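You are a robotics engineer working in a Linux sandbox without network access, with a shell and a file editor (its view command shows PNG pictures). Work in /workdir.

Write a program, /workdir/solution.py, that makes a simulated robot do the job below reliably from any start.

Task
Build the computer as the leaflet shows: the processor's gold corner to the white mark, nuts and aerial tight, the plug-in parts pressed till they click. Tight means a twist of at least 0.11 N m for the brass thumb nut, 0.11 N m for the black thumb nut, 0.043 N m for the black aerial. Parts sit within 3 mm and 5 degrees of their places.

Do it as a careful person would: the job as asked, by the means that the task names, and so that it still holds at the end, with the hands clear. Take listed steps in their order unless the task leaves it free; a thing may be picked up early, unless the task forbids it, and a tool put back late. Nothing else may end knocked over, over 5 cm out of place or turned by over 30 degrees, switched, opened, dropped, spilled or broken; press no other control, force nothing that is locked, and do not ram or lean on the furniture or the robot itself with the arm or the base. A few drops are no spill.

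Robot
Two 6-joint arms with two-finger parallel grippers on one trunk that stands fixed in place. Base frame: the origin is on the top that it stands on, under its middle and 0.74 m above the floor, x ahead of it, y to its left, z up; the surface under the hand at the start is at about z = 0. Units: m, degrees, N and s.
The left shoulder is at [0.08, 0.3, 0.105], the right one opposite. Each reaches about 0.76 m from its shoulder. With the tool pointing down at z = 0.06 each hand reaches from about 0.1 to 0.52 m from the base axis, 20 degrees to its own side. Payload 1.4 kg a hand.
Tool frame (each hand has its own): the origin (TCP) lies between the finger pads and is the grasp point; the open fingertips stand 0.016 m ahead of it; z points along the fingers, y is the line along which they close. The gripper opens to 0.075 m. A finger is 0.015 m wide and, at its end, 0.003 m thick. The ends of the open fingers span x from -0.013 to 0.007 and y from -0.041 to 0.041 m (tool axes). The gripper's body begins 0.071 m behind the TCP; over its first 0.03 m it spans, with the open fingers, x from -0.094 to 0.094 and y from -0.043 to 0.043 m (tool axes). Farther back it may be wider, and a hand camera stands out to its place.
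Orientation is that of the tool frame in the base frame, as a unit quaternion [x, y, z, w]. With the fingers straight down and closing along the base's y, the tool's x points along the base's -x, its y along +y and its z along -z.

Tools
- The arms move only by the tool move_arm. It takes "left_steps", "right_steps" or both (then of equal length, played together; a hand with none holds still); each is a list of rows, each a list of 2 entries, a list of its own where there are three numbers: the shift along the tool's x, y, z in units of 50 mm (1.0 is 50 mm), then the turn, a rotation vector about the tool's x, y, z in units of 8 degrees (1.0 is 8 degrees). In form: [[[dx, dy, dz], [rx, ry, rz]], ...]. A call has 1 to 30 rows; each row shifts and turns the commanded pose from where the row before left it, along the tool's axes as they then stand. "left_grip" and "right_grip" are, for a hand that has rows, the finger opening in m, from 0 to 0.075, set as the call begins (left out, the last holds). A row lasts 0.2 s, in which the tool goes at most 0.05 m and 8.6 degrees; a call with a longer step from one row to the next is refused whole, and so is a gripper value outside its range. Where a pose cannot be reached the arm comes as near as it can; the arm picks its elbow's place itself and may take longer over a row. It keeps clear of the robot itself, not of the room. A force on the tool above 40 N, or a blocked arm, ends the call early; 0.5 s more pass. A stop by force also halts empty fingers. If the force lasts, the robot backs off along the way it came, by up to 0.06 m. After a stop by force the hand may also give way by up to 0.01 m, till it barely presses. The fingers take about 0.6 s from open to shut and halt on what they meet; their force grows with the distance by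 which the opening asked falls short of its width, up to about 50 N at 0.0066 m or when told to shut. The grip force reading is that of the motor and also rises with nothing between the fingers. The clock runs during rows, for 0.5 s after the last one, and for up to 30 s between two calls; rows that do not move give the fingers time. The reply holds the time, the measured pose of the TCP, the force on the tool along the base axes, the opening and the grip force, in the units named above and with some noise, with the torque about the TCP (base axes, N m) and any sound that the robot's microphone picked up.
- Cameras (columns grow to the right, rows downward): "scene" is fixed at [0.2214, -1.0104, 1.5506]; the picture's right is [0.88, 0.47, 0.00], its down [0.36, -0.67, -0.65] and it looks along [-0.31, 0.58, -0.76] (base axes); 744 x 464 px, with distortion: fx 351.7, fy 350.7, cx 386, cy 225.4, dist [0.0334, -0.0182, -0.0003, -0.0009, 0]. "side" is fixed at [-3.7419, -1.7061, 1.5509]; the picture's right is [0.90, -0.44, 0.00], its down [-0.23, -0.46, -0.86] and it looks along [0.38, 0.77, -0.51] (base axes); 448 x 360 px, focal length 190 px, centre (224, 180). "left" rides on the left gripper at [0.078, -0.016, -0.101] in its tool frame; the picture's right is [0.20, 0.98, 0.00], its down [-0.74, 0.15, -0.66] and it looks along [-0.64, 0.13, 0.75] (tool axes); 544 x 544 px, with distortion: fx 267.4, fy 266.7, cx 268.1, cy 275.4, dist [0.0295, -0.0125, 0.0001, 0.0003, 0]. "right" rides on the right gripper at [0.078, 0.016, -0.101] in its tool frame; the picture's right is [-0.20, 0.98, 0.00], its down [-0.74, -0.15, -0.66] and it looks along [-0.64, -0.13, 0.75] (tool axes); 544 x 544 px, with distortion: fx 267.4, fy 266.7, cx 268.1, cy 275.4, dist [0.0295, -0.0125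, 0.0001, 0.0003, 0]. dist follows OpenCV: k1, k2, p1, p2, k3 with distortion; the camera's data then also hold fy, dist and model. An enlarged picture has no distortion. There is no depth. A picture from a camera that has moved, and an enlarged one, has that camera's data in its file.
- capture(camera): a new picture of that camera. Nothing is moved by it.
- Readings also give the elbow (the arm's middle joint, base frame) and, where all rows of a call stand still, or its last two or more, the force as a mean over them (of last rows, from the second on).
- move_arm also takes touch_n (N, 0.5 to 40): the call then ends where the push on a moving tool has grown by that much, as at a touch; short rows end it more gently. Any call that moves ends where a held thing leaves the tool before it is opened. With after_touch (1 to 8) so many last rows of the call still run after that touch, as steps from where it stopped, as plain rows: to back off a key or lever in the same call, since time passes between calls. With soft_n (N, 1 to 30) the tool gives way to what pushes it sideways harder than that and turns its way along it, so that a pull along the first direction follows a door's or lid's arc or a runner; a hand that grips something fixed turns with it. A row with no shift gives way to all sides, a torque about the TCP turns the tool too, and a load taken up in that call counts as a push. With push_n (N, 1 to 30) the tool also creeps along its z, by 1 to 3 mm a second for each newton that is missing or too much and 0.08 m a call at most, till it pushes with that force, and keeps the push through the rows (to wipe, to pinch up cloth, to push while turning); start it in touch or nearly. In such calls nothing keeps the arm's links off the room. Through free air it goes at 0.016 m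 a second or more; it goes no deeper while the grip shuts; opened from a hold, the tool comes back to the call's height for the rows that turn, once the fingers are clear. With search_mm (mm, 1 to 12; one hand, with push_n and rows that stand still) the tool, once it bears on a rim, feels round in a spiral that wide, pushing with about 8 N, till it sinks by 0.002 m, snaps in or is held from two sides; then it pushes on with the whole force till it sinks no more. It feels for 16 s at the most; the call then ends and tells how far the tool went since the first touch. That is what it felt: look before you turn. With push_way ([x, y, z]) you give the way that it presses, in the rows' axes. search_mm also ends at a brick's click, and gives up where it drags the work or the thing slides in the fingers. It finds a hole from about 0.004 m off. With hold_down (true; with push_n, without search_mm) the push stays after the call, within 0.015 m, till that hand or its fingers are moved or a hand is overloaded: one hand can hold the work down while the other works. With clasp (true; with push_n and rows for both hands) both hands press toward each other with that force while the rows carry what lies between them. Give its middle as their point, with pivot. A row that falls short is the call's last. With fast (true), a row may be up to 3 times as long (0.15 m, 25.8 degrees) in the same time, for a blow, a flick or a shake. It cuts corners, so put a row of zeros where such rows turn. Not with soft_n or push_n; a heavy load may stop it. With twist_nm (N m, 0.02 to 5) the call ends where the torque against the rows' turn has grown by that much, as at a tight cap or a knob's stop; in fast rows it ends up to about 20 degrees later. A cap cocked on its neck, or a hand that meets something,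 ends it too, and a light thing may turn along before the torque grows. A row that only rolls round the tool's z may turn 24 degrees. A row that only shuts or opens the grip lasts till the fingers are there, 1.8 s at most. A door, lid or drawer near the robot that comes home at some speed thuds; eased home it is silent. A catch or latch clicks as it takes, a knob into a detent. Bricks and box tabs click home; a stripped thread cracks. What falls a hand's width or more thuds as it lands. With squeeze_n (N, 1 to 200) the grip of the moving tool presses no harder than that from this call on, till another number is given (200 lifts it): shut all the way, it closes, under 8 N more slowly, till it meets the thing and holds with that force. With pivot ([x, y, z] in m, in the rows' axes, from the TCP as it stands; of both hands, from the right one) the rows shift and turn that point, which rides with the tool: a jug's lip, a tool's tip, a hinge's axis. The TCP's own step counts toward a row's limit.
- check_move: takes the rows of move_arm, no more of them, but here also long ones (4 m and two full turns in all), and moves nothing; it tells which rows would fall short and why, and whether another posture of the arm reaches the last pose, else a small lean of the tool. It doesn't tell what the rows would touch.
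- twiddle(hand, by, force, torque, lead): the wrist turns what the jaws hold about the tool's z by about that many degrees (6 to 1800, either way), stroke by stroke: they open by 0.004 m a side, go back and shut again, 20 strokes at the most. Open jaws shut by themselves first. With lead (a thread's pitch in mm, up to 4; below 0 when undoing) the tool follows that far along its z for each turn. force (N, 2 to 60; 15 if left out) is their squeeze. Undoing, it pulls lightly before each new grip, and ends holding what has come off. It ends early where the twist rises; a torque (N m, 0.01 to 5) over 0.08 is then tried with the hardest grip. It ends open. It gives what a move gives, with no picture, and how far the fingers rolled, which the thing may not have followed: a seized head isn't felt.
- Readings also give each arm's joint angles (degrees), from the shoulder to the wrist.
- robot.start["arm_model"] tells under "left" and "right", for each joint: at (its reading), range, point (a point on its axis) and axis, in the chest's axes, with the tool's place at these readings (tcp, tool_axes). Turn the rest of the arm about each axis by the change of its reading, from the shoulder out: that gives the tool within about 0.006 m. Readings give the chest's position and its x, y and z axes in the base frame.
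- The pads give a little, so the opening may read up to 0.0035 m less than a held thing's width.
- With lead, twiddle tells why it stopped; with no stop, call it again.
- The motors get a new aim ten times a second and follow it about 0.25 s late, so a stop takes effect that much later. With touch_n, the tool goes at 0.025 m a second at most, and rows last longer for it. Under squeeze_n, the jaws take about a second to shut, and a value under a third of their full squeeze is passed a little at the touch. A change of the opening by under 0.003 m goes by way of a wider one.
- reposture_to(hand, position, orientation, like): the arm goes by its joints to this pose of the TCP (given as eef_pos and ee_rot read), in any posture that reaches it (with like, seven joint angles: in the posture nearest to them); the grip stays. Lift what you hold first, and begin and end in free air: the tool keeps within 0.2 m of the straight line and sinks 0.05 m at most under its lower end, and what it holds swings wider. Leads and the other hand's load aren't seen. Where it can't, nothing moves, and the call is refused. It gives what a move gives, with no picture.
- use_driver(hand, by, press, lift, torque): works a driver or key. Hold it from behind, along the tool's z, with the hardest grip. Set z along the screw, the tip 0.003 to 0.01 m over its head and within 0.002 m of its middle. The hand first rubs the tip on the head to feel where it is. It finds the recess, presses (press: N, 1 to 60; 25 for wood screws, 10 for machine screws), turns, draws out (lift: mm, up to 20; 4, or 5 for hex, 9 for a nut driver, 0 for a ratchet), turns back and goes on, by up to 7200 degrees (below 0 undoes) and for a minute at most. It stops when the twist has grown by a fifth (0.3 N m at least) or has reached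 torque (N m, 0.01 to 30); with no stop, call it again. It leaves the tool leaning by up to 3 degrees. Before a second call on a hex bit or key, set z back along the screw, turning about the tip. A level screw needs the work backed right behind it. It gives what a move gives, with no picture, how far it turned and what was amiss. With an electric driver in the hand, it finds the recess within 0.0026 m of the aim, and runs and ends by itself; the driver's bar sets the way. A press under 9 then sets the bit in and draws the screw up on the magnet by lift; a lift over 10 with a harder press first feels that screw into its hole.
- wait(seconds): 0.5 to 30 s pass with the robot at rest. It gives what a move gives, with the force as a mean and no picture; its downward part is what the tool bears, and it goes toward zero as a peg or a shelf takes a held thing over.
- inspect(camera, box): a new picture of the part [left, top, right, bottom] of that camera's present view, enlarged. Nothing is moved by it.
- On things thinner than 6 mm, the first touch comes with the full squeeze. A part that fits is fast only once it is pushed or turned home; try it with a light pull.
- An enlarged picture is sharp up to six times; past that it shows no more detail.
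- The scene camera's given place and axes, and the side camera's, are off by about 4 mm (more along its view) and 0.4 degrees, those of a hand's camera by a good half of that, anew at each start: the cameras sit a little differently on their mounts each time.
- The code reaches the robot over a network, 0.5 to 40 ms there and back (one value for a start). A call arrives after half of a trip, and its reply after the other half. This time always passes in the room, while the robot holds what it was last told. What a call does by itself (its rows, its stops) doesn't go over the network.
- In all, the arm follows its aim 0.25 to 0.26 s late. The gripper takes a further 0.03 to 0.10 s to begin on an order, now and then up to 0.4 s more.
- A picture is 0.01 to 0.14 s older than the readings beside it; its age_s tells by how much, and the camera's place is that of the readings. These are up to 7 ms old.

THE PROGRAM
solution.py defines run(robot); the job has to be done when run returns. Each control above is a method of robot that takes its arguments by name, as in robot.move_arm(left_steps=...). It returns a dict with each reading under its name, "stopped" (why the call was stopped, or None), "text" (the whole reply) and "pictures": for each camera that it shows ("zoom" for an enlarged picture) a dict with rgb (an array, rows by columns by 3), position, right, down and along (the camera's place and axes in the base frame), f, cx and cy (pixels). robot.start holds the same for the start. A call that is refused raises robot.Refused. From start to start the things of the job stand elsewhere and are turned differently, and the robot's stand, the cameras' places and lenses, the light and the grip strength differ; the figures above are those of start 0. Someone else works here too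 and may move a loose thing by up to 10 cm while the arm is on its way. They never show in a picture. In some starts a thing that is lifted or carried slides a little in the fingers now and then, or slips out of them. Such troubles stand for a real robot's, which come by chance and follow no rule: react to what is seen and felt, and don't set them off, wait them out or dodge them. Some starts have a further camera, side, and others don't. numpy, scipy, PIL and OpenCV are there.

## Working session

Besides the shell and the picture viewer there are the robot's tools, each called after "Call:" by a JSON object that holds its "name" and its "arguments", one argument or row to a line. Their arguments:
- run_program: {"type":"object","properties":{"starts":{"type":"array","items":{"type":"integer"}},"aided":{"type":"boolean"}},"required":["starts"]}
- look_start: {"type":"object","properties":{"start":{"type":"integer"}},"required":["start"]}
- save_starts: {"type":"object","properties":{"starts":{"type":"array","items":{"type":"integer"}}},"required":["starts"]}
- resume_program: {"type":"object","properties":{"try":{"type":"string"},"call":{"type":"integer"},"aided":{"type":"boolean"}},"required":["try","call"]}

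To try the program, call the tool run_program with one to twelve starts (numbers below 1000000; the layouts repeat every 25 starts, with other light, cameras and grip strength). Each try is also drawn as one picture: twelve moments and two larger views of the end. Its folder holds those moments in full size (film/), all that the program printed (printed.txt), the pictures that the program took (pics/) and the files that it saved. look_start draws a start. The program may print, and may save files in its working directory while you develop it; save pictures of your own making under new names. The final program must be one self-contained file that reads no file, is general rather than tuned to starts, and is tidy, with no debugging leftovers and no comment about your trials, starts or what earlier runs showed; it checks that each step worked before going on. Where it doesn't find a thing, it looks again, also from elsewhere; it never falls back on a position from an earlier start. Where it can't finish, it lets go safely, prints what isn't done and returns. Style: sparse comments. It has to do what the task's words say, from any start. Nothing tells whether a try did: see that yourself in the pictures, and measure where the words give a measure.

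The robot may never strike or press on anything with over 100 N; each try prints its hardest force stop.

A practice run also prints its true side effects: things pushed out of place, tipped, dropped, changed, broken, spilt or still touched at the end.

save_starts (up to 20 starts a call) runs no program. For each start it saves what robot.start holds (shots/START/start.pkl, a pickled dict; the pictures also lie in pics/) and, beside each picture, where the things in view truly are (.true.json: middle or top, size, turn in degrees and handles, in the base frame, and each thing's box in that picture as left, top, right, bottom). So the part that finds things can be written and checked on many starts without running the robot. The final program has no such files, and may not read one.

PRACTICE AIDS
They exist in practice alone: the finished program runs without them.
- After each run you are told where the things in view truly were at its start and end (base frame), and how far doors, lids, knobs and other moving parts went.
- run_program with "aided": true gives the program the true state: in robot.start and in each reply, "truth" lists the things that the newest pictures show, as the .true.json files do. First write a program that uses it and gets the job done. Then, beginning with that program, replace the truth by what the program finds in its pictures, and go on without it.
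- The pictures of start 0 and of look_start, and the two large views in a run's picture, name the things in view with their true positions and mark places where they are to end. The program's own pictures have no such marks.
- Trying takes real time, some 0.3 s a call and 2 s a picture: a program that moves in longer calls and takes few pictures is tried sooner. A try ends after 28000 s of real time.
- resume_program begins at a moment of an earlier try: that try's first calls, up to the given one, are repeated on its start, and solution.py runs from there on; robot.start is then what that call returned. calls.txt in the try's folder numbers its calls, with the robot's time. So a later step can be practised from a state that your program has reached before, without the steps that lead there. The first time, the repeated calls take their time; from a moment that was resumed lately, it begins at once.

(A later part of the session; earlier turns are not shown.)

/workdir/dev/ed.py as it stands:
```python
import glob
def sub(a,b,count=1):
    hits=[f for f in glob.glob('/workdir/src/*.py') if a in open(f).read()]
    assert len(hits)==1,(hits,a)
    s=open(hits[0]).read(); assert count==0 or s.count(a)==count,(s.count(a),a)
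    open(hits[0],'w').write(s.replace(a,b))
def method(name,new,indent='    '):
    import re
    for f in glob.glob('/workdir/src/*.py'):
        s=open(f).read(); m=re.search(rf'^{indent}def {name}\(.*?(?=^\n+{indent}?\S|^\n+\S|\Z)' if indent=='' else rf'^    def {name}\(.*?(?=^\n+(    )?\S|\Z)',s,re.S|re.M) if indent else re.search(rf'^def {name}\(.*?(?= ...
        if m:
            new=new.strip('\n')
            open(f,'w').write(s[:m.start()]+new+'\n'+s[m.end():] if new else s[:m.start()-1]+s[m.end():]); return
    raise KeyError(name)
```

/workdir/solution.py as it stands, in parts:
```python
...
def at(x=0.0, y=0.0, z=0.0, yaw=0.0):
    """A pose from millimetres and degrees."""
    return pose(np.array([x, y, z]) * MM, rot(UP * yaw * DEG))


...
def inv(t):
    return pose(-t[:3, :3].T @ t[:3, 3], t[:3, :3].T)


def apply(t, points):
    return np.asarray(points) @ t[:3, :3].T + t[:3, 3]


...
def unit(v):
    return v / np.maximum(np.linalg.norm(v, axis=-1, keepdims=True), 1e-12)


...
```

```bash
cd /workdir && cat src/f_arm.py
```

```text
# ---------------------------------------------------------------- arms

SLACK = np.array([0.6, 0.6, 0.08]) * DEG
FRICTION = 0.28 * DEG
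ROW_GRAIN = np.repeat([0.1 * MM, 0.01 * DEG], 3)
ROW_UNITS = np.repeat([50 * MM, 8 * DEG], 3)
CRAMPED, ROOMY = 140, 190  # mm from the arm's foot


class Trouble(Exception):
    """A step did not go as it should."""


class Arm:
    def __init__(self, robot, side, things):
        self.robot, self.side, self.things = robot, side, things
        self.outward = 1 if side == "left" else -1
        self.chain = Chain(robot.start["arm_model"][side], np.array(robot.start["chest position"]))
        self.calibration = Calibration(self.chain)
        self.shift = np.eye(4)
        self.trim = np.zeros(6)
        self.heard = ""
        self.parked = False
        self.absorb(robot.start)
        self.command, self.aim = self.joints, self.chain.forward(self.joints)
        picture = robot.start["pictures"][side]
        axes = Rotation.from_matrix(np.array([picture["right"], picture["down"], picture["along"]]).T)
        self.mount = inv(self.chain.forward(self.joints)) @ pose(picture["position"], axes.as_matrix())
        self.lens = View(picture, np.eye(4))

    def absorb(self, reply):
        reading = pose(reply[f"{self.side}_eef_pos"], Rotation.from_quat(reply[f"{self.side}_ee_rot"]).as_matrix())
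        rounded = np.array(reply[f"{self.side}_joint angles"])[MOVING_JOINTS] * DEG
        exact = self.chain.inverse(reading, rounded)
        self.joints = rounded if exact is None else exact
        self.opening = reply[f"{self.side}_opening"]
        self.force = np.array(reply[f"{self.side}_contact_force"])
        self.torque = np.array(reply[f"{self.side}_ft_torque"])
        self.heard += reply.get("text", "")
        self.refresh()

    def refresh(self):
        self.place = self.shift @ self.calibration.tool(self.joints)

    def load(self):
        return [thing for thing in self.things if thing.base is self]

    def surroundings(self, *without):
        return [thing for thing in self.things if thing.place is not None and thing.base is not self and thing not in without]

    def solve(self, tool, seed=None):
        joints = self.calibration.joints(inv(self.shift) @ tool, seed)
        return joints if joints is not None and self.chain.margin(joints) > 0 else None

    def eased(self, tool):
        """Joint angles for a pose, with the tool leaning outward as far as that takes."""
        axis = unit(np.cross(tool[:3, 3] - self.chain.points[0], UP))
        for lean in range(0, 75, 3):
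            joints = self.solve(pose(tool[:3, 3], rot(axis * lean * DEG) @ tool[:3, :3]))
            if joints is not None and self.chain.margin(joints) > 1.5:
                return joints
        return None

    def between(self, stations, pace, swing=7):
        """Joint angles through the stations, at most pace millimetres and swing degrees a row."""
        path = []
        for a, b in zip(stations, stations[1:]):
            speed = max(np.linalg.norm(self.chain.jacobian(joints)[:3] @ (b - a)) for joints in (a, (a + b) / 2, b))
            turn = max(np.linalg.norm(self.chain.jacobian(joints)[3:] @ (b - a)) for joints in (a, b))
            count = int(max(speed / MM / pace, turn / DEG / swing, np.abs(b - a).max() / DEG / (1.3 * swing))) + 1
            path += [a + (b - a) * (k + 1) / count for k in range(count)]
        return path

    def rows(self, path):
        """The rows along a path and the pose that they add up to; the robot rounds them, so each makes up for the last."""
        rows, aim = [], self.aim
        for last, joints in zip([self.command, *path], path):
            step = (twist_between(aim, self.chain.forward(joints)) / ROW_GRAIN).round() * ROW_GRAIN * (not np.allclose(last, joints))
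            rows.append((step / ROW_UNITS).reshape(2, 3).tolist())
            aim = nudged(aim, step)
        return {f"{self.side}_steps": rows}, aim

    def allows(self, stations):
        """Whether the arm stays clear of the robot itself on its way through the stations."""
        path = self.between([self.command, *stations], 40, 20)
        path = path[::-1 - len(path) // 30][::-1]
        return "would meet" not in self.robot.check_move(**self.rows(path)[0])["text"]

    def send(self, stations, pace=30, rest=2, grip=None, **options):
        """Commands the joints through the stations."""
        path = self.between([self.command, *stations], pace, 21 if options.get("fast") else 7)
        path += [[self.command, *stations][-1]] * rest
        if grip is not None:
            options[f"{self.side}_grip"] = float(np.clip(grip * MM, 0, 0.075))
        while path:
            rows, aim = self.rows(path[:30])
            reply = self.robot.move_arm(**rows, **options)
            self.command, self.aim, path = path[:30][-1], aim, path[30:]
            self.absorb(reply)
            if reply["stopped"] or "out of reach" in reply["text"]:
                self.regain()
                path[:1] = self.between([self.command, *path[:1]], pace)
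            for part in self.load():
                if self.opening < 3 * MM:
                    part.base = part.local = None
                    raise Trouble(f"the {part.name} slipped out of the fingers")
            if reply["stopped"] and (self.load() or "left the tool" not in reply["stopped"]):
                raise Trouble(f"the {self.side} arm was stopped")

    def regain(self):
        """Makes the commanded pose known again, as a stop of either arm resets it."""
        self.command, self.aim = self.joints, self.chain.forward(self.joints)
        with contextlib.suppress(self.robot.Refused):
            self.absorb(self.robot.reposture_to(hand=self.side, position=self.aim[:3, 3].tolist(),
                                                orientation=Rotation.from_matrix(self.aim[:3, :3]).as_quat().tolist(),
                                                like=np.insert(self.joints / DEG, 2, 0).tolist()))

    def go(self, *tools, **options):
        """Moves in straight lines through the poses."""
        stations, last = [], self.shift @ self.calibration.tool(self.command - self.trim)
        for tool in tools:
            step = twist_between(last, tool)
            count = int(max(np.linalg.norm(step[:3]) / (10 * MM), np.linalg.norm(step[3:]) / (6.8 * DEG))) + 1
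            for k in range(count):
                stations.append(self.solve(nudged(last, step * (k + 1) / count), (stations or [self.command])[-1]))
                if stations[-1] is None:
                    raise Trouble(f"the {self.side} arm cannot reach that far")
            last = tool
        self.send([joints + self.trim for joints in stations], **options)

    def grip(self, opening, **options):
        self.send([], rest=5, grip=opening, **options)

    def climb(self, joints, height, straight=False):
        """Joint angles on the way up to a height, which unless straight swings away from the arm's own foot."""
        tool, stations = self.shift @ self.calibration.tool(joints), [joints]
        start, outward = tool[2, 3] / MM, unit((tool[:3, 3] - self.chain.points[0]) * [1, 1, 0])
        if start < height:
            for level in np.linspace(start, height, int((height - start) / 20) + 2)[1:]:
                aside = 0 if straight else np.clip(2 * (level - max(start, 60)), 0, max(ROOMY - self.radius(tool[:3, 3]), 0))
                swing = rot(np.cross(outward, UP) * np.clip(-outward @ tool[:3, 2], 0, 0.25 * aside * DEG))
                stations.append(self.eased(pose(tool[:3, 3] + (outward * aside + UP * (level - start)) * MM, swing @ tool[:3, :3])))
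        return [station for station in stations if station is not None]

    def approach(self, tool):
        """Joint angles on the way down to a pose, if there are any."""
        low, high = self.solve(tool), self.eased(raised(tool, 45))
        return [] if low is None or high is None else [*self.climb(high, 180)[::-1], low]

    def swept(self, stations, points):
        """Where points of the hand, and the wrist's motor, pass on the way through the stations."""
        return np.vstack([np.vstack([apply(self.calibration.tool(joints), points), self.chain.motor(joints)[::2]])
                          for joints in self.between([stations[0], *stations], 15)])

    def travel(self, tool, grip=None):
        """Goes up, over whatever is in the way, and down to the pose."""
        if self.parked:
            self.regain()
        self.shift = np.eye(4)
        self.refresh()
        goal = self.solve(tool)
        goal = self.eased(tool) if goal is None else goal
        if goal is None:
            raise Trouble(f"the {self.side} arm cannot reach that far")
        points = np.vstack([hand_points(0.075)[::3], *(apply(part.local, part.shape.points) for part in self.load())])
        for height in (90, 120, 150, 180, 220, 260):
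            up, down = self.climb(self.joints, height), self.climb(goal, height)
            swept = self.swept([up[-1], down[-1]], points)
            if swept[:, 2].min() > 60 * MM and clearance(swept, self.surroundings()) > 22 and self.allows([*up, down[-1]]):
                break
        self.trim = self.sag(goal) - self.drag(goal)
        self.parked = False
        pace = 30 if min(self.radius(end[:3, 3]) for end in (self.place, tool)) > CRAMPED else 12
        legs = [(up[1:], 0, None), (down[::-1], 3, grip)] if grip and up[1:] else [(up[1:] + down[::-1], 3, grip)]
        for stations, rest, opening in legs:
            self.send([joints + self.trim for joints in stations], pace, rest, opening)

    def strain(self, joints, force, point):
        """The offsets of the joints' commands that exert an upward force at a point in the tool's axes."""
        lever = self.chain.forward(joints)[:3, :3] @ point
        return self.chain.jacobian(joints).T @ np.r_[UP, np.cross(lever, UP)] * force / STIFFNESS

    def drag(self, joints):
        """The offsets of the joints' commands that overcome their friction on the way up."""
        return FRICTION * np.tanh(2 * np.linalg.solve(self.chain.jacobian(joints), np.r_[UP, 0, 0, 0]))

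    def sag(self, joints):
        return sum((self.strain(joints, part.weight, part.local[:3, 3]) for part in self.load()), np.zeros(6))

    def steer(self, tool, point, free=True):
        """Trims the command so that a point in the tool's axes comes to rest where it would with the tool at this pose."""
        miss = apply(tool, point) - apply(self.place, point)
        turn = rotvec(tool[:3, :3] @ self.place[:3, :3].T)
        turn = (turn - turn.clip(-SLACK, SLACK)) * [free, free, 1]
        wanted = np.r_[miss.clip(-4 * MM, 4 * MM) * [1, 1, 0.8 * free] - np.cross(turn, self.place[:3, :3] @ point), turn]
        self.trim = (self.trim + 0.7 * np.linalg.solve(self.chain.jacobian(self.joints), wanted)).clip(-5 * DEG, 5 * DEG)
        return miss / MM

    def settle(self, tool, point, heights, free=True):
        """Comes down to a pose in small steps, which keeps the joints' friction on one side; returns the last miss."""
        for height in heights:
            self.go(raised(tool, height), pace=6, rest=1)
            miss = self.steer(raised(tool, height), point, free)
            note("  settle", height, -miss, -rotvec(tool[:3, :3] @ self.place[:3, :3].T) / DEG, self.force)
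            if not free and miss[2] < -2:
                break
        return miss

    def arrive(self, tool, point, tolerance):
        """Comes to rest at a pose, as nearly as it can without bearing on anything; returns the miss."""
        miss, sunk = self.settle(tool, point, [0]), 0
        for _ in range(7):
            sunk -= miss[2]
            if np.abs(miss).max() < tolerance or sunk > 14:
                break
            if miss[2] > tolerance:
                self.go(raised(tool, 7), pace=6, rest=0)
            miss = self.settle(tool, point, [0])
        return np.abs(miss).max()

    def above(self, tool, point):
        return (apply(self.place, point) - apply(tool, point))[2] / MM

    def press(self, tool, point, force):
        """Pushes straight down at a point in the tool's axes; returns how far that stays above its place."""
        joints = self.solve(raised(tool, self.above(tool, point)), self.joints)
        self.send([joints + self.trim + self.strain(joints, -force, point)], pace=4, rest=1)
        note("  press", force, (apply(self.place, point) - apply(tool, point)) / MM, -rotvec(tool[:3, :3] @ self.place[:3, :3].T) / DEG, self.force)
        return self.above(tool, point)

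    def look(self, points=None, box=None):
        """A view from the hand's camera, enlarged round the points if any are given."""
        camera = self.place @ self.mount
        if points is not None:
            size = len(self.lens.rgb)
            pixels = self.lens.pixels(apply(inv(camera), points)).clip(0, size)
            half = np.clip(np.ptp(pixels, axis=0).max() / 2 + 25, 60, size / 2)
            middle = np.clip((pixels.min(0) + pixels.max(0)) / 2, half, size - half)
            box = np.r_[middle - half, middle + half].round().tolist() if half < 0.4 * size else None
        if box is None:
            view = View(self.robot.capture(camera=self.side)["pictures"][self.side], camera)
        else:
            view = View(self.robot.inspect(camera=self.side, box=box)["pictures"]["zoom"], camera)
        view.mask_hand(self.mount, self.opening)
        view.arm, view.joints = self, self.joints
        return view

    def learn(self, view, thing, fit):
        """Improves the calibration by a sight of a thing that stands level and still."""
        level = at(*fit.place[:2, 3] / MM, thing.height, yaw_of(fit.place))
        self.calibration.add(thing.name, level, spread(30, 30, 1, 0.1, 0.1, 10), view.joints,
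                             self.mount @ inv(view.camera) @ fit.place, fit.info)
        self.refresh()

    def calibrate_mount(self):
        self.grip(60)
        view = View(self.robot.inspect(camera=self.side, box=[170, 190, 370, 390])["pictures"]["zoom"], np.eye(4))
        fit = fit_edges([view], finger_shape(self.opening), inv(self.mount), spread(2, 2, 2, 0.25, 0.25, 0.25), 7)
        if fit.share > 0.4:
            self.mount = inv(fit.place)

    def viewpoint(self, point, distance, yaw, lean):
        """The tool's pose that puts a point in the part of the picture which the fingers leave free."""
        tool = hand_pose(0, 0, 0, yaw, lean)
        for _ in range(3):
            tool[:3, 3] = point - tool[:3, :3] @ apply(self.mount, unit(np.array([0, -0.5, 1])) * distance * MM)
            joints = self.eased(tool)
            tool = tool if joints is None else self.shift @ self.calibration.tool(joints)
        return tool

    def radius(self, point):
        return np.linalg.norm((point - self.chain.points[0])[:2]) / MM

    def bearing(self, point):
        return np.arctan2(*(point - self.chain.points[0])[1::-1]) / DEG

    def polar(self, radius, bearing, height, lean=0, twist=0):
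        return pose(self.chain.points[0] * [1, 1, 0], rot(UP * bearing * DEG)) @ hand_pose(radius, 0, height, twist, lean)

    def park(self):
        if not self.parked:
            self.travel(self.polar(200, 40 * self.outward, 200, 12))
        self.parked = True
```

```bash
cd /workdir && cat src/h_work.py
```

```text
# ---------------------------------------------------------------- picking and placing

class Work(Planner):
    """Moving parts about."""

    def __init__(self, robot):
        super().__init__(robot)
        self.grasp = self.origin = None
        self.handlings = {}

    def spot(self, arm, part):
        """Looks at a part from above its grip; returns it, or what it stands on, if that is missing."""
        views = [arm.look(apply(part.place, part.shape.points))]
        if part.base is None:
            centre = pose(apply(part.place, part.shape.centre))
            fit = self.fit(views, part, about(centre, part.place, spread(8, 8, 1.2, 0.1, 0.1, 4)), 12)
            fit.merit *= colour_share(views[0], part.shape, fit.place) > 0.4
        else:
            views.insert(0, arm.look())
            if not self.align(arm, views, part.base) and part.base is self.stand:
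                return self.stand
            stocked = part.base is self.stand
            fit = self.fit(views, part, spread(0.5, 0.5, 0.05, 0.05, 0.05, 0.5) if stocked else spread(3, 3, 2, 1, 1, 3), 3 if stocked else 8)
        note("spot", part.name, fit.share, fit.merit, tw(twist_between(part.place, fit.place)))
        if fit.merit < 0.36:
            return part
        part.put(fit.place, part.base)
        return None

    def grab(self, arm, part, handling, grip):
        """Lifts a part; returns what is missing instead, if anything is."""
        top = (apply(part.place, part.shape.points)[:, 2].max() - apply(part.place @ grip.tool, PINCH)[2]) / MM + 8
        arm.travel(raised(part.place @ grip.tool, max(40, top + 15)), grip=grip.opening)
        missing = self.spot(arm, part)
        if missing:
            return missing
        tool = part.place @ grip.tool
        stages = [raised(tool @ at(y=-height * tool[2, 1]), height) for height in (top + 7, *np.linspace(top + 3, 2, int(top / 12) + 2))]
        stages = [stage for stage in stages if arm.solve(raised(stage, 3)) is not None]
        if not stages:
            raise Trouble(f"the {part.name} is out of reach")
        way = arm.climb(arm.solve(raised(stages[0], 3)), arm.place[2, 3] / MM - 5, straight=True)
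        arm.send([joints + arm.trim for joints in way[::-1]], pace=12, rest=0)
        arm.arrive(stages[0], PINCH, 2.5)
        if (any(arm.settle(stage, PINCH, [0])[2] < -6 for stage in stages[1:])
                or arm.arrive(raised(tool, -0.7 * grip.spare), PINCH, 0.9 if grip.spare else handling.tolerance) > 3 + 2 * grip.spare):
            self.balked.append(tool)
            raise Trouble(f"something is in the way at the {part.name}")
        arm.grip(0, squeeze_n=200)
        slide = twist_between(tool, arm.place)
        note("shut", arm.opening / MM, tw(slide))
        if not -4 < arm.opening / MM - grip.width < 2:
            self.balked.append(tool)
            if part.base is None and part not in self.supports:
                part.put(None)
            raise Trouble(f"the fingers missed the {part.name}")
        if part in self.supports:
            self.things.append(Thing("support", self.supports.pop(part), local=part.place))
        self.origin = Spot(part.place if part.base else inv(arm.shift) @ part.place, part.base)
        part.base, part.local = arm, inv(nudged(grip.tool @ at(y=-grip.aside), slide * [1, 0, 1, 0, 1, 0]))
        self.grasp = part.local
        arm.trim += arm.sag(arm.joints) + 2 * arm.drag(arm.joints)
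        arm.settle(tool, part.local[:3, 3], np.array([0.25, 1]) * handling.lift)
        return None

    def lay(self, arm, part, handling, spot):
        """Sets the held part down, or feels it into its well of the stand."""
        if spot.base is self.stand:
            stowing = dataclasses.replace(handling, rise=handling.lift - 8, clicks=False)
            tool, point = next(self.offers(arm, part, stowing, spot.base, spot.place))
        else:
            arm.travel(raised(spot.place @ inv(part.local), handling.lift + 8))
            self.sight(arm, part, spot.base)
            tool, point = spot.place @ inv(part.local), apply(part.local, part.shape.foot(spot.place))
            arm.settle(tool, point, handling.lift + np.array([2, 0, -2]))
        arm.settle(tool, point, np.arange(arm.above(tool, point) - 4, -10, -3), free=False)
        part.put(spot.place, spot.base)
        self.withdraw(arm, arm.opening / MM + 12)

    def make_room(self, arm, part, handling, goal):
        """Moves the loose part aside that is most in the way of gripping another; tells whether there was one."""
        loose = {other: other.place for other in arm.surroundings(part) if other.base is None and other in self.handlings}
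        for other in loose:
            other.put(None)
        move = self.plan(arm, part, handling, goal)
        for other, place in loose.items():
            other.put(place)
        if move.cost > AWKWARD:
            return False
        swept = arm.swept(arm.approach(move.start @ move.grip.tool), move.grip.points)
        if clearance(swept, loose) > 8:
            return False
        other = min(loose, key=lambda other: clearance(swept, [other]))
        rests = [spot for spot in self.rests(arm, other, self.handlings[other]) if spot.base is None and spot.place[2, 2] > 0.99]
        rest = min(rests, key=lambda spot: spot.cost - clearance(swept, [Thing(other.name, other.shape, local=spot.place)]))
        note("ROOM", other.name, tp(rest.place))
        self.lay(arm, other, self.handlings[other], Spot(self.pick(arm, other, self.handlings[other], rest.place, clearing=False)))
        return True

    def pick(self, arm, part, handling, goal, clearing=True):
        """Picks a part up, wherever it has got to and however it lies; returns the goal as it suits the grip."""
        (self.right if arm is self.left else self.left).park()
        missing = (part.base or part) if part.place is None else None
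        for _ in range(9):
            if missing:
                (self.find_stand if missing is self.stand else self.find)(arm, missing)
            move, missing = self.plan(arm, part, handling, goal), None
            if move.cost > AWKWARD and clearing and self.make_room(arm, part, handling, goal):
                continue
            if move.grip is None:
                part.put(None)
                raise Trouble(f"there is no way to grip the {part.name}")
            part.put(move.start, part.base)
            missing = self.grab(arm, part, handling, move.grip)
            if not missing and move.end.final:
                return move.end.place
            if not missing:
                self.lay(arm, part, handling, move.end)
                if move.start[2, 2] < 0.99 and not self.examine(arm, part, [part.place]):
                    missing = part
        raise Trouble(f"the {part.name} could not be picked up")

    def align(self, arm, views, base):
        """Corrects the hand's pose by where the first of the views shows base; tells whether it does."""
        fits = [self.fit(views[:1], base, about(arm.place, base.place, spread(*doubt)), reach, arm.shift @ base.place)
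                for doubt, reach in (((3, 3, 2, 0.3, 0.3, 1), 7), ((8, 8, 2, 0.3, 0.3, 1), 18))]
        fit = fits[int(fits[1].merit > fits[0].merit + 0.03)]
        before = arm.place
        if fit.merit > 0.47:
            arm.shift = base.place @ inv(fit.place) @ arm.shift
            arm.refresh()
            for view in views:
                view.camera = arm.place @ arm.mount
        note("base", fits[0].merit, fits[1].merit, tw(twist_between(before, arm.place)))
        return fit.merit > 0.47

    def sight(self, arm, part, base):
        """Finds out where the hand is above base, and how it holds the part, which may have slid in the fingers."""
        views = [arm.look()]
        outline = views[0].outline(part.shape, part.place)[0]
        if len(outline) and part is not self.board:
            views.append(arm.look(apply(part.place, outline)))
        if base:
            self.align(arm, views, base)
        part.local, pinch, ray = self.grasp, arm.place @ pose(PINCH), unit(PINCH - arm.mount[:3, 3])
        depth = np.r_[ray, 0, 0, 0] / (self.handlings[part].depth * MM)
        held = self.fit(views, part, about(pinch, part.place, spread(1, 0.3, 1, 0.1, 0.1, 0.3) + np.outer(depth, depth)), 4)
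        slid = self.fit(views, part, about(pinch, part.place, spread(5, 0.3, 5, 0.3, 6, 0.3)), 12)
        shift, turn = np.split(twist_between(pinch, slid.place @ inv(part.place) @ pinch), 2)
        size = np.linalg.norm([np.cross(shift, ray) / (2 * MM), shift / (4 * MM), turn / (4 * DEG)], axis=1).max()
        note("held", held.merit, tw(twist_between(pinch, held.place @ inv(part.place) @ pinch)), slid.merit, tw(np.r_[shift, turn]), "SLID" * bool(1 < size < 5 and slid.merit > held.merit + 0.04 * (1 + size)))
        part.put(slid.place if 1 < size < 5 and slid.merit > held.merit + 0.04 * (1 + size) else held.place, arm)

    def enter(self, arm, tool, point, handling):
        """Lowers a held part onto the mouth of its seat and slides it about there; tells whether it went in."""
        arm.settle(tool, point, handling.rise + np.array([4.5, 3.5, 2.5]))
        arm.settle(tool, point, handling.rise + np.array([1.5, 0.5, -0.5, -2, -4]), free=False)
        firm = 7 if handling.clicks else 2.5
        wiggle = [(at(), 2.5)] * 3 + [(at(*offset), 2.5) for offset in ring(1.3, 7)] + [(at(), k * firm) for k in (1, 1.5, 2)]
        wiggle += [(at(*offset, 0, (-0.7, 0.7)[k % 2]), firm) for k, offset in enumerate(ring(2.2, 10))] + [(at(), 2 * firm)]
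        for offset, force in wiggle:
            if arm.above(tool, point) < handling.inside or "snap" in arm.heard:
                return True
            aim = pose(apply(tool, point)) @ offset @ pose(-apply(tool, point)) @ tool
            arm.press(aim, point, force)
            arm.steer(aim, point, free=False)
        return arm.above(tool, point) < max(handling.inside + 1.2, 3)

    def offers(self, arm, part, handling, base, goal):
        """Yields each time that the held part has entered its seat; lifts it out again for the next time."""
        rise, foot, arm.heard = handling.rise, part.shape.foot(goal), ""
        arm.travel(raised(goal @ inv(part.local), rise + 16))
        self.sight(arm, part, base)
        for offset in [(0, 0)] * 2 + ring(1.2, 5):
            arm.settle(goal @ inv(part.local), apply(part.local, foot), rise + np.array([9, 6]))
            self.sight(arm, part, base)
            tool, point, trim = at(*offset) @ goal @ inv(part.local), apply(part.local, foot), arm.trim.copy()
            truth(self, part)
            if self.enter(arm, tool, point, handling):
                yield pose((apply(arm.place, point) - apply(tool, point)) * [1, 1, 0]) @ tool, point
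            note("MISSED", offset)
            arm.trim = trim
            arm.go(raised(tool, arm.above(tool, point)), raised(tool, rise + 12), pace=4, rest=0)
        raise Trouble(f"the {part.name} does not go in")

    def withdraw(self, arm, opening):
        arm.send([arm.joints], pace=8, rest=0)
        arm.grip(opening, squeeze_n=200)
        arm.trim = arm.drag(arm.joints)
        arm.send([joints + arm.trim for joints in arm.climb(arm.joints, arm.place[2, 3] / MM + 40, straight=True)[1:]], pace=10)

    def sits(self, arm, part, goal, tilt=0.2):
        """Looks at a part that the hand has left, if need be again from higher up; tells whether it is in its place."""
        for _ in range(2):
            views = [arm.look(), arm.look(apply(part.place, part.shape.points))]
            self.align(arm, views, part.base)
            fit = self.fit(views, part, spread(1.5, 1.5, 0.7, tilt, tilt, 1), 4, goal)
            part.put(fit.place, part.base)
            miss = twist_between(goal, part.place)
            note("check", part.name, fit.merit, tw(miss))
            truth(self, part)
            if (fit.merit > 0.3 and np.linalg.norm(miss[:3]) < 3 * MM and abs(miss[5]) < 3 * DEG
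                    and np.linalg.norm(miss[3:5]) < min(2.2 * DEG, 2.4 * MM / part.shape.radius)):
                return True
            self.withdraw(arm, arm.opening / MM)
        return False

    def mount(self, arm, part, handling, base, seat):
        """Fits a part into its seat on base."""
        goal = self.pick(arm, part, handling, base.place @ seat)
        for tool, point in self.offers(arm, part, handling, base, goal):
            arm.settle(tool, point, np.r_[np.arange(arm.above(tool, point) - 4, 0, -4), -1], free=False)
            for force in (4, 4, 7, 10, 13, 16, 19) if handling.clicks else (4, 4, 7):
                height = arm.press(tool, point, force)
                if "snap" in arm.heard:
                    break
            arm.press(tool, point, 0)
            if "snap" in arm.heard if handling.clicks else height < 3:
                break
        part.put(part.place, base)
        self.withdraw(arm, handling.opening)
        if handling.clicks:
            note("sits", self.sits(arm, part, goal))
            part.put(goal, base)
        elif not self.sits(arm, part, goal, 3):
            raise Trouble(f"the {part.name} does not sit right")

    def let_go(self, arm, opening):
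        """Frees the hand after trouble: what it holds goes back where it came from, or else straight down."""
        for part in arm.load():
                return self.lay(arm, part, self.handlings[part], self.origin)
        for part in arm.load():
                arm.settle(arm.place, part.local[:3, 3], -np.arange(4, arm.place[2, 3] / MM, 4), free=False)
            part.put(part.place)
            self.withdraw(arm, max(opening, arm.opening / MM + 6))
```

```bash
cd /workdir && cat src/j_job.py && cat src/i_screw.py
```

```text
# ---------------------------------------------------------------- the job

BOARD = Handling(23.7, (72, 8, 14), (-90,), (0, 6), rise=14, pinches=[(23.7, X, (72, 8, 14))])
NUT = Handling(21, (0, 0, 14.5), (0,), (8, 14, 20, 26, 32), rise=12.7, room=9, turns=6, twist=0.3,
               pinches=[(21, Y, (0, 0, 12))], asides=(-22, 0, 22))
PROCESSOR = Handling(38, (0, 0, 8.4), (0, 180), (0, 4), rise=3.2, tolerance=0.8, depth=2.0,
                     pinches=[(38, X, (0, 0, 2)), (38, Y, (0, 0, 2))])
SINK = Handling(56, (0, 0, 23), (0,), (-24, -16, -8, 0, 8, 16), rise=17, room=14, pinches=[(56, Y, (0, 0, 22)), (56, X, (0, 21, 14))])
SUPPLY = Handling(54.5, (0, 0, 34), (0, 180), (-8, 0, 8, 16), rise=9.5, room=14,
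                  pinches=[(54.5, Y, (0, 0, 22)), (54.5, Y, (0, 0, 34)), (44.5, Z, (0, 0, 22))])
FAN = Handling(55.7, (0, 0, 10.5), (0,), (0, 8), rise=7.5, clicks=True, pinches=[(55.7, Y, (0, 0, 7.5))])
MEMORY = Handling(6.2, (0, 0, 29), (0,), (8, 16, 24), rise=6, lift=26, clicks=True,
                  stowed=[(0, 0), *itertools.product((-45, 0, 45), (-90, 90))],
                  pinches=[(6.2, Y, (0, 0, 24)), (6.2, Y, (40, 0, 24)), (33.6, Z, (0, 0, 16.8)), (33.6, Z, (50, 0, 16.8))])
DISK = Handling(70, (0, 0, 70), (0,), (20, 27, 34), rise=22.3, lift=24, clicks=True, stowed=[(0, 0)],
                pinches=[(70, Y, (0, 0, z)) for z in (30, 50, 70)] + [(9.6, X, (0, y, z)) for y in (-20, 20) for z in (50, 80)])
CARD = Handling(9.7, (-4.05, 0, 50), (90,), (10, 16, 22, 28), rise=9.15, lift=18, clicks=True, stowed=[(0, 0)],
                pinches=[(9.7, X, (-4.05, -6, 46)), (14.5, X, (-6.45, 36, 45)), (62, Z, (0, 0, 31))])
STICK = Handling(17, (0, 0, 42), (0,), (30, 36, 42), rise=9.3, lift=16, clicks=True, stowed=[(0, 0)],
                 pinches=[(17.5, Y, (0, 0, 28)), (17.5, Y, (0, 0, 40)), (7.75, X, (0, 0, 38))])
AERIAL = Handling(9.4, (0, 0, 72), (0,), (26, 32, 38, 44), rise=11, lift=16, turns=3, squeeze=30, twist=0.09,
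                  pinches=[(9.4, Y, (0, 0, 72)), (11, Y, (0, 0, 45))])


class Job(Screwing):
    def __init__(self, robot):
        super().__init__(robot)
        self.handlings = {part: handling for _, _, part, handling, *_ in self.steps()}

    def steps(self):
        """The leaflet's steps: a name, the arm, the part, its handling, what it goes onto and its seats there."""
        left, right, frame, board, brass, black = self.left, self.right, self.frame, self.board, self.brass, self.black
        return [
            ("main board", left, board, BOARD, frame, at(0, 55, 11.6)),
            ("brass nut A", right, brass[0], NUT, board, at(-77, 77)),
            ("brass nut B", right, brass[1], NUT, board, at(77, -77)),
            ("processor", left, self.processor, PROCESSOR, board, at(0.2, 28.3, 5.4)),
            ("heat sink", left, self.sink, SINK, board, at(0, 28, 9.3)),
            # The first nut is left slack till the second is on, so that the heat sink is drawn down level.
            ("far black nut", right, black[0], NUT, board, at(43, 28, 41.3), 240),
            ("near black nut", right, black[1], NUT, board, at(-43, 28, 41.3)),
            ("tightening the far black nut", right, black[0], NUT, board, at(43, 28, 41.3)),
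            ("power supply", right, self.supply, SUPPLY, frame, at(42, -98, 1)),
            ("fan", left, self.fan, FAN, board, at(0, 28, 41.3)),
            ("first memory stick", right, self.memory[0], MEMORY, board, at(4, -30)),
            ("second memory stick", right, self.memory[1], MEMORY, board, at(4, -55)),
            ("first disk", right, self.disks[0], DISK, frame, at(-42, -98, 1)),
            ("second disk", right, self.disks[1], DISK, frame, at(-80, -98, 1)),
            ("network card", right, self.card, CARD, board, at(-76, 8)),
            ("boot stick", right, self.stick, STICK, board, at(72, 30, 23.5)),
            ("aerial", right, self.aerial, AERIAL, board, at(72, -2, 28)),
        ]

    def perform(self, arm, part, handling, *where):
        for tries_left in range(4, -1, -1):
            try:
                return (self.screw if handling.turns else self.mount)(arm, part, handling, *where)
            except Exception as trouble:
                note("RETRY", str(trouble), "" if isinstance(trouble, Trouble) else _tb.format_exc())
                self.let_go(arm, handling.opening)
                if not tries_left:
                    raise
                print(f"Trying again, as {trouble}.")

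    def park(self):
        for arm in (self.left, self.right):
                arm.park()


def run(robot):
    job = Job(robot)
    undone = [name for name, *_ in job.steps()]
    try:
        job.survey()
        for name, *step in job.steps():
            note("=====", name, _TIME[0])
            job.perform(*step)
            undone.remove(name)
    except Exception as trouble:
        note("STOPPED", _tb.format_exc())
        print(f"Stopped, as {trouble}. Not done: {', '.join(undone)}.")
    else:
        print("The computer is built.")
    job.park()


# ---------------------------------------------------------------- screwing

PITCH = 0.7
LIGHT_SQUEEZE = 14


class Stud:
    """A hand that turns a round part on an upright stud, stroke by stroke, between two yaws."""

    def __init__(self, arm, handling, seat, grip, yaws):
        self.arm, self.handling, self.seat, self.grip = arm, handling, seat, grip
        self.first, self.last = yaws[0], yaws[-1]
        self.height = 1.5
        self.trims = {}

    def tool(self, yaw):
        return self.seat @ at(z=self.height, yaw=yaw) @ self.grip

    def yaw(self):
        middle = (self.first + self.last) / 2
        return middle + wrap(yaw_of(inv(self.seat) @ self.arm.place @ inv(self.grip)) - middle)

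    def swing(self, yaw, squeeze):
        """Shuts the fingers with a force, or with 0 opens them, and turns to a yaw; returns how far clockwise that was."""
        arm, start = self.arm, self.yaw()
        stations = [arm.command]
        for between in np.linspace(start, yaw, int(abs(start - yaw) / 18) + 2)[1:]:
            joints = arm.solve(self.tool(between), stations[-1])
            if joints is None:
                raise Trouble(f"the {arm.side} arm cannot turn that far")
            stations.append(joints + arm.trim)
        arm.send(stations, rest=1, grip=0 if squeeze else self.handling.opening, squeeze_n=squeeze or 200, fast=True)
        return start - self.yaw()

    def stroke(self, yaw, squeeze):
        """A swing with the trim that suits its direction, which is learnt while the fingers are open."""
        arm, clockwise = self.arm, yaw < self.yaw()
        arm.trim = self.trims.get(clockwise, arm.trim)
        turned = self.swing(yaw, squeeze)
        note("  stroke", turned, (apply(arm.place, PINCH) - apply(self.tool(yaw), PINCH)) / MM, arm.opening / MM, arm.force, arm.torque @ arm.place[:3, 2])
        if not squeeze and abs(self.yaw() - yaw) < 4 and np.abs(arm.steer(self.tool(yaw), PINCH)).max() > 2:
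            arm.arrive(self.tool(yaw), PINCH, 2)
        self.trims[clockwise] = arm.trim
        return turned

    def effort(self):
        arm = self.arm
        by_lag = 0.87 * STIFFNESS[5] * (arm.command - arm.joints)[5]
        return (by_lag - arm.torque @ arm.place[:3, 2]) / 2 / -self.grip[2, 2]

    def tighten(self):
        """Tries the part with a hard grip, in small steps while it resists; tells whether it is tight."""
        idle, twists = [], []
        for yaw in self.first - np.array([3, 5]):
            self.swing(yaw, 0)
            idle.append(self.effort())
        for yaw in np.arange(self.first - 9, self.last, -4):
            self.swing(yaw, self.handling.squeeze)
            twists.append(self.effort() - np.mean(idle))
            if len(twists) > 3 and (min(twists[-3:]) > self.handling.twist or np.mean(twists[-3:]) < 0.06):
                break
        note("tighten", np.array(idle), np.array(twists), self.arm.opening / MM)
        if self.arm.opening / MM < self.handling.width / 2:
            raise Trouble("there is nothing on the stud")
        return min(twists[-3:]) > self.handling.twist

    def run_down(self, left):
        """Turns a part home, some degrees away, with a grip that slips before the thread is strained; tells whether it got tight."""
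        turned, trial = 0, left + 90
        while turned < left + 7 * 360:
            height = 1.5 + PITCH * max(left - turned - 540, 0) / 360
            self.height = height - 2 * (turned < left / 6)
            turned += max(self.stroke(self.last, LIGHT_SQUEEZE), 20)
            self.height = height
            self.stroke(self.first, 0)
            if turned > trial:
                self.watch(round(turned))
                if self.tighten():
                    return True
                trial = turned + 180
        return False

    def slacken(self, angle):
        count = int(angle / (self.first - self.last)) + 1
        for _ in range(count):
            self.stroke(self.last, 0)
            self.stroke(self.last + angle / count, 200)


class Screwing(Work):
    def arc(self, arm, part, handling, grip, seat):
        """The longest run of yaws through which the hand can turn the part on its seat, clockwise."""
        def reaches(yaw, height):
            joints = arm.solve(seat @ at(z=height, yaw=yaw) @ grip)
            return joints is not None and arm.chain.margin(joints) > 2.5

        points, things, runs = hand_points(handling.opening * MM), arm.surroundings(part), [[]]
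        for yaw in arm.bearing(seat[:3, 3]) - yaw_of(seat) + np.arange(110, -111, -10):
            if reaches(yaw, 8) and clearance(apply(seat @ at(z=2, yaw=yaw) @ grip, points), things) > 3:
                runs[-1].append(yaw)
            else:
                runs.append([])
        yaws = max(runs, key=len)
        return yaws if len(yaws) > 3 and reaches(yaws[len(yaws) // 3], handling.rise + 9) else []

    def stud(self, arm, part, handling, seat):
        """Chooses the hand's lean for a stud; returns it with the stud and the yaw at which to come down."""
        arcs = {lean: self.arc(arm, part, handling, hand_pose(*handling.point, 0, lean), seat) for lean in handling.leans}
        note("arcs", [(round(a[0]), round(a[-1])) if a else None for a in arcs.values()])
        lean = max(arcs, key=lambda lean: arcs[lean] and len(arcs[lean]) + 30 * np.cos(lean * DEG) or 0)
        if not arcs[lean]:
            raise Trouble(f"there is no room to turn the {part.name}")
        return lean, Stud(arm, handling, seat, hand_pose(*handling.point, 0, lean), arcs[lean]), arcs[lean][len(arcs[lean]) // 3]

    def screw(self, arm, part, handling, base, seat, slack=0):
        """Sets a part on its stud, unless it is there already, tightens it and turns it back by slack."""
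        seat = base.place @ seat
        lean, stud, yaw = self.stud(arm, part, handling, seat)
        stud.watch = lambda tag="": (arm.look(apply(seat, part.shape.points)), truth(self, part, tag))
        if part.base is base:
            tool = stud.tool(yaw)
            arm.travel(raised(tool, 45), grip=handling.opening)
            self.align(arm, [arm.look()], base)
            arm.settle(tool, PINCH, [height for height in (24, 19, 12, 6, 2, 0) if arm.solve(raised(tool, height + 3)) is not None])
            left = 0
        else:
            self.pick(arm, part, dataclasses.replace(handling, leans=(lean,)), seat)
            for tool, point in self.offers(arm, part, handling, base, seat @ at(yaw=yaw)):
                arm.settle(tool, point, np.r_[np.arange(arm.above(tool, point) - 3, 0, -3), 0], free=False)
                if arm.press(tool, point, 2.5) < handling.rise - 5:
                    break
            part.put(seat, base)
            left = 360 * handling.turns
            stud.watch()
        if not stud.run_down(left):
            raise Trouble(f"the {part.name} does not get tight")
        if slack:
            stud.watch("tight")
            stud.slacken(slack)
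        self.withdraw(arm, handling.opening)
        if not self.sits(arm, part, seat):
            note("DOUBT")
            print(f"The {part.name} is tight, but may not be all the way down.")
```

```bash
cd /workdir && python dev/build.py && python dev/lint.py solution.py | grep -v "unused local"; cat dev/build.py
```

```text
unused: ['t0']
self/arm attrs never set: []
"""build.py [--from RUN:stepname] [--x file] step step ..."""
import sys,glob,pickle,base64,copy
a=sys.argv[1:]; state=None; extra=''
def stream(path):
    out=[]
    with open(path,'rb') as f:
        while True:
            try: out.append(pickle.load(f))
            except EOFError: return out
while a and a[0].startswith('--'):
    if a[0]=='--x': extra=open(a[1]).read()
    else:
        run,name=a[1].split(':'); d=sorted(glob.glob(f'/workdir/runs/{run}'))[-1]
        state=[k for k in stream(d+'/keep.pkl') if k['tag']=='state' and k['name'].startswith(name)][0]['state']
        st=stream(d+'/calls.pkl')[0][3]
        if st['t']>0:
            line=[l for l in open(d+'/solution.py') if l.startswith('_STATE =')][0]; st=pickle.loads(base64.b64decode(line.split("'")[1]))['start']
        state['start']=st; print('resume',d.split('/')[-1],'call',state['call'])
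    a=a[2:]
s=''.join(open(f).read() for f in sorted(glob.glob('/workdir/src/[a-y]_*.py')))+open('/workdir/dev/logger.py').read()+extra
if a and '=' in a[0]:
    a={(tuple(pickle.load(open(f'/workdir/shots/{n}/start.pkl','rb'))['pictures']['scene']['position'])[0] if n else None):x.split('=')[1].split(',') for x in a for n in x.split('=')[0].split(',')}
    a={(round(float(k),4) if k else k):v for k,v in a.items()}
s+=f"\n_ONLY = {a!r}\n_STATE = "+(f"_pickle.loads(_b64.b64decode({base64.b64encode(pickle.dumps(state)).decode()!r}))" if state else 'None')+'\n'
open('/workdir/solution.py','w').write(s); compile(s,'s','exec')
```

```bash
cd /workdir && cat dev/t_enter.py | head -60; for r in 035_start101 035_start102 035_start105 035_start107; do W=170 dev/lg $r "boot stick" | grep -E "held|base|MISSED|TRUE|truth" | head -8; echo; done
```

```text
from u import *
import re,sys,collections
D=collections.defaultdict(list)
for r in sum((runs(p) for p in sys.argv[1:]),[]):
    L=open(rundir(r)+'/log.txt').read().split('\n'); K={k['view']:k for k in kept(r) if k['tag']=='after'}
    step=None; cur=None
    def close():
        global cur
        if cur and cur['p']:
            P=np.array(cur['p']); D[cur['step']].append((r,cur['ray'],P,cur.get('missed',False)))
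        cur=None
    for l in L:
        if '=====' in l: close(); step=' '.join(l.split()[2:-1])
        elif ' held ' in l:
            close(); c=int(l[1:l.index(']')]); k=K.get(c)
            if k:
                P=[p for n,p,h in k['things'] if h][0]; ray=P[:3,3]-k['camera'][:3,3]; cur=dict(step=step,ray=ray,p=[])
        elif ' press ' in l and cur: cur['p'].append(np.array(re.search(r'\((.*?)\)',l)[1].split(),float))
        elif 'MISSED' in l and cur: cur['missed']=True
    close()
for s,v in D.items():
    rows=[]
    for r,ray,P,m in v:
        h=unit(ray[:2]); rows.append((P[-1,:2]@h,P[-1,:2]@[-h[1],h[0]],P[-1,2],len(P),m,P[0,2]))
    A=np.array(rows); ok=A[:,4]==0
    print(f'{s:20s} n={len(A)} missed={int(A[:,4].sum())} along {A[ok,0].mean():.2f}±{A[ok,0].std():.2f} across {A[ok,1].mean():.2f}±{A[ok,1].std():.2f} z {A[ok,2].mean():.2f}±{A[ok,2].std():.2f} corr {np.corrcoef(A[ok,0],A[ok,2])[0,1]:.2f} presses',sorted(A[ok,3].astype(int).tolist())[::-2][:7],'stuck z',A[A[:,3]>9,5].round(1)[:12])
[1006] base 0.71 0.7 (-0.48 0.36 0.33 -0.31 0.03 0.03)
[1019] base 0.93 0.93 (0.27 -0.29 2.21 0.06 0 0.01)
[1019] held 0.67 (-0.13 0.26 -0.11 0.06 0.03 -0.17) 0.74 (0.67 0.35 -0.14 0.5 -2.92 -0.21) 
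[1023] base 0.91 0.91 (-0.64 -0.87 0.38 0 -0.05 0.12)
[1023] held 0.76 (-0.09 0.28 -0.13 0.04 0.06 -0.08) 0.75 (-1.65 0.2 1.37 -0.01 5.36 0.15) 
[1023] TRUE  (424 83 84) yaw -89.0 tilt 0 (58 110) 
[1053] base 0.87 0.87 (1.31 1.8 -1.09 -0.04 0.11 -0.17)
[1053] TRUE  (422 85 69) yaw -89.0 tilt 1 (43 96) 

[1120] base 0.69 0.69 (-0.53 0.08 0.21 -0.3 0.06 -0.08)
[1133] base 0.9 0.9 (-0.55 -1.52 2.73 0.11 0.09 0.43)
[1133] held 0.7 (-0.26 0.45 -0.14 -0.02 0.02 0.23) 0.78 (0.01 0.5 -0.42 -0.08 0.77 0.27) 
[1137] base 0.91 0.91 (-0.2 0.03 0.24 0 0.06 0)
[1137] held 0.73 (-0.29 0.43 -0.13 -0.02 0 0.31) 0.75 (-0.12 0.46 -0.3 -0.08 0.37 0.28) 
[1137] TRUE  (423 85 79) yaw -89.0 tilt 1 (53 105) 
[1157] base 0.89 0.89 (1.02 1.1 -1.01 -0.02 -0.08 -0.1)
[1157] TRUE  (422 87 69) yaw -89.0 tilt 2 (43 96) 

[956] base 0.7 0.7 (-3.59 0.62 0.63 -0.3 -0.12 -0.05)
[969] base 0.89 0.89 (-0.13 -0.94 1.92 0.08 0.06 0.3)
[969] held 0.73 (-0.22 0.16 0.02 0.08 -0.09 -0.19) 0.81 (-0.62 0.11 0.59 0.39 0.07 0.07) 
[973] base 0.87 0.87 (-0.21 -0.28 0.82 0.03 -0.01 -0.08)
[973] held 0.67 (-0.02 0.16 -0.01 0.05 0.02 -0.09) 0.76 (-0.98 0.21 0.8 0.11 5.06 0.11) 
[973] TRUE  (424 86 84) yaw -90.0 tilt 1 (57 110) 
[1004] base 0.83 0.82 (0.76 1.67 -2.01 -0.05 0.12 -0.29)
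[1004] TRUE  (421 86 69) yaw -90.0 tilt 1 (43 96) 

[1047] base 0.71 0.71 (-1.46 -0.46 1.73 -0.41 -0.08 -0.06)
[1060] base 0.91 0.91 (-0.3 -1.45 2.75 0.04 -0.02 0.26)
[1060] held 0.72 (-0.21 0.44 -0.14 0.04 0.07 0.08) 0.76 (-0.58 0.43 0.31 0.28 0.73 0.23) 
[1064] base 0.91 0.91 (-0.59 -0.9 0.41 0 0.01 0.1)
[1064] held 0.72 (-0.2 0.39 -0.16 0 0.06 0.2) 0.72 (-1.94 0.26 1.64 -0.14 5.33 0.25) 
[1064] TRUE  (424 84 82) yaw -89.0 tilt 1 (56 108) 
[1095] base 0.74 0.75 (0.29 0.71 -2.38 0.1 0.15 -0.24)
[1095] TRUE  (423 85 69) yaw -89.0 tilt 1 (43 96) 
```

```bash
cd /workdir && sed -n 1,75p src/g_scene2.py
```

```text
# ---------------------------------------------------------------- choosing grips

X, Y, Z = rot(UP * 90 * DEG), np.eye(3), rot([90 * DEG, 0, 0])
STEEP = -0.55
AWKWARD = 35
SLANTS = [quarter + angle for quarter in range(0, 360, 90) for angle in (0, 15, 30, 42, 48, 60, 75)]


@dataclasses.dataclass
class Grip:
    tool: np.ndarray  # in the part's frame
    width: float
    opening: float
    spare: bool = False  # only good for moving the part about
    cost: float = 0.0
    aside: float = 0.0  # how far the closing fingers draw the part

    def points(self):
        """Points all over the hand as it shuts."""
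        return np.vstack([hand_points(opening * MM) for opening in np.arange(self.opening, self.width, -25)])


@dataclasses.dataclass
class Spot:
    """Where a part is taken or left."""

    place: np.ndarray
    base: Thing = None
    cost: float = 0.0
    period: int = 360  # it may be turned by multiples of this
    final: bool = False


@dataclasses.dataclass
class Move:
    cost: float = np.inf  # of the pick
    grip: Grip = None
    start: np.ndarray = None
    end: Spot = None


@dataclasses.dataclass
class Handling:
    """How a part is gripped and fitted, in millimetres and degrees."""

    width: float
    point: tuple  # between the fingertips, in the part's frame
    yaws: tuple
    leans: tuple
    rise: float  # how far above its seat it first meets the mouth
    room: float = 10.0  # how much wider the fingers open
    lift: float = 20.0  # frees it from where it stood
    tolerance: float = 1.8
    depth: float = 0.12  # how far its size in the picture may correct its distance from the camera
    clicks: bool = False
    turns: float = 0.0  # of its thread
    squeeze: float = 200.0  # N with which it is tightened
    twist: float = 0.0  # N m to which it is tightened
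    pinches: tuple = ()  # width, axis and point of each way to take it when it lies badly
    asides: tuple = ()  # how far it may stand off the middle of the fingers, where the robot's own body is in the way
    stowed: tuple = ()  # the shifts along its x and turns about its y with which it fits into the stand

    @property
    def opening(self):
        return min(self.width + self.room, 75)

    @property
    def inside(self):
        return max(self.rise - 3.5, 1.6)

    def grips(self):
        return [Grip(hand_pose(*self.point, yaw, lean), self.width, self.opening) for lean in self.leans for yaw in self.yaws]
```

```bash
cd /workdir && python - <<'E'
import sys
sys.path.insert(0,'/workdir/dev')
from ed import *
sub("""    depth: float = 0.12  # how far its size in the picture may correct its distance from the camera
""","""    depth: float = 0.12  # how far its size in the picture may correct its distance from the camera
    beyond: float = 0.0  # how far past its seat it is aimed, as the camera looks
""")
sub("""            tool, point, trim = at(*offset) @ goal @ inv(part.local), apply(part.local, foot), arm.trim.copy()
""","""            aim = offset + handling.beyond * unit((goal - arm.place @ arm.mount)[:2, 3])
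            tool, point, trim = at(*aim) @ goal @ inv(part.local), apply(part.local, foot), arm.trim.copy()
""")
sub("rise=9.3, lift=16, clicks=True,","rise=9.3, lift=16, beyond=0.9, clicks=True,")
sub("rise=12.7, room=9, turns=6,","rise=12.7, room=9, beyond=0.4, turns=6,")
E
python dev/build.py && python dev/lint.py solution.py | grep -v "unused local"
```

```text
unused: ['t0']
self/arm attrs never set: []
```

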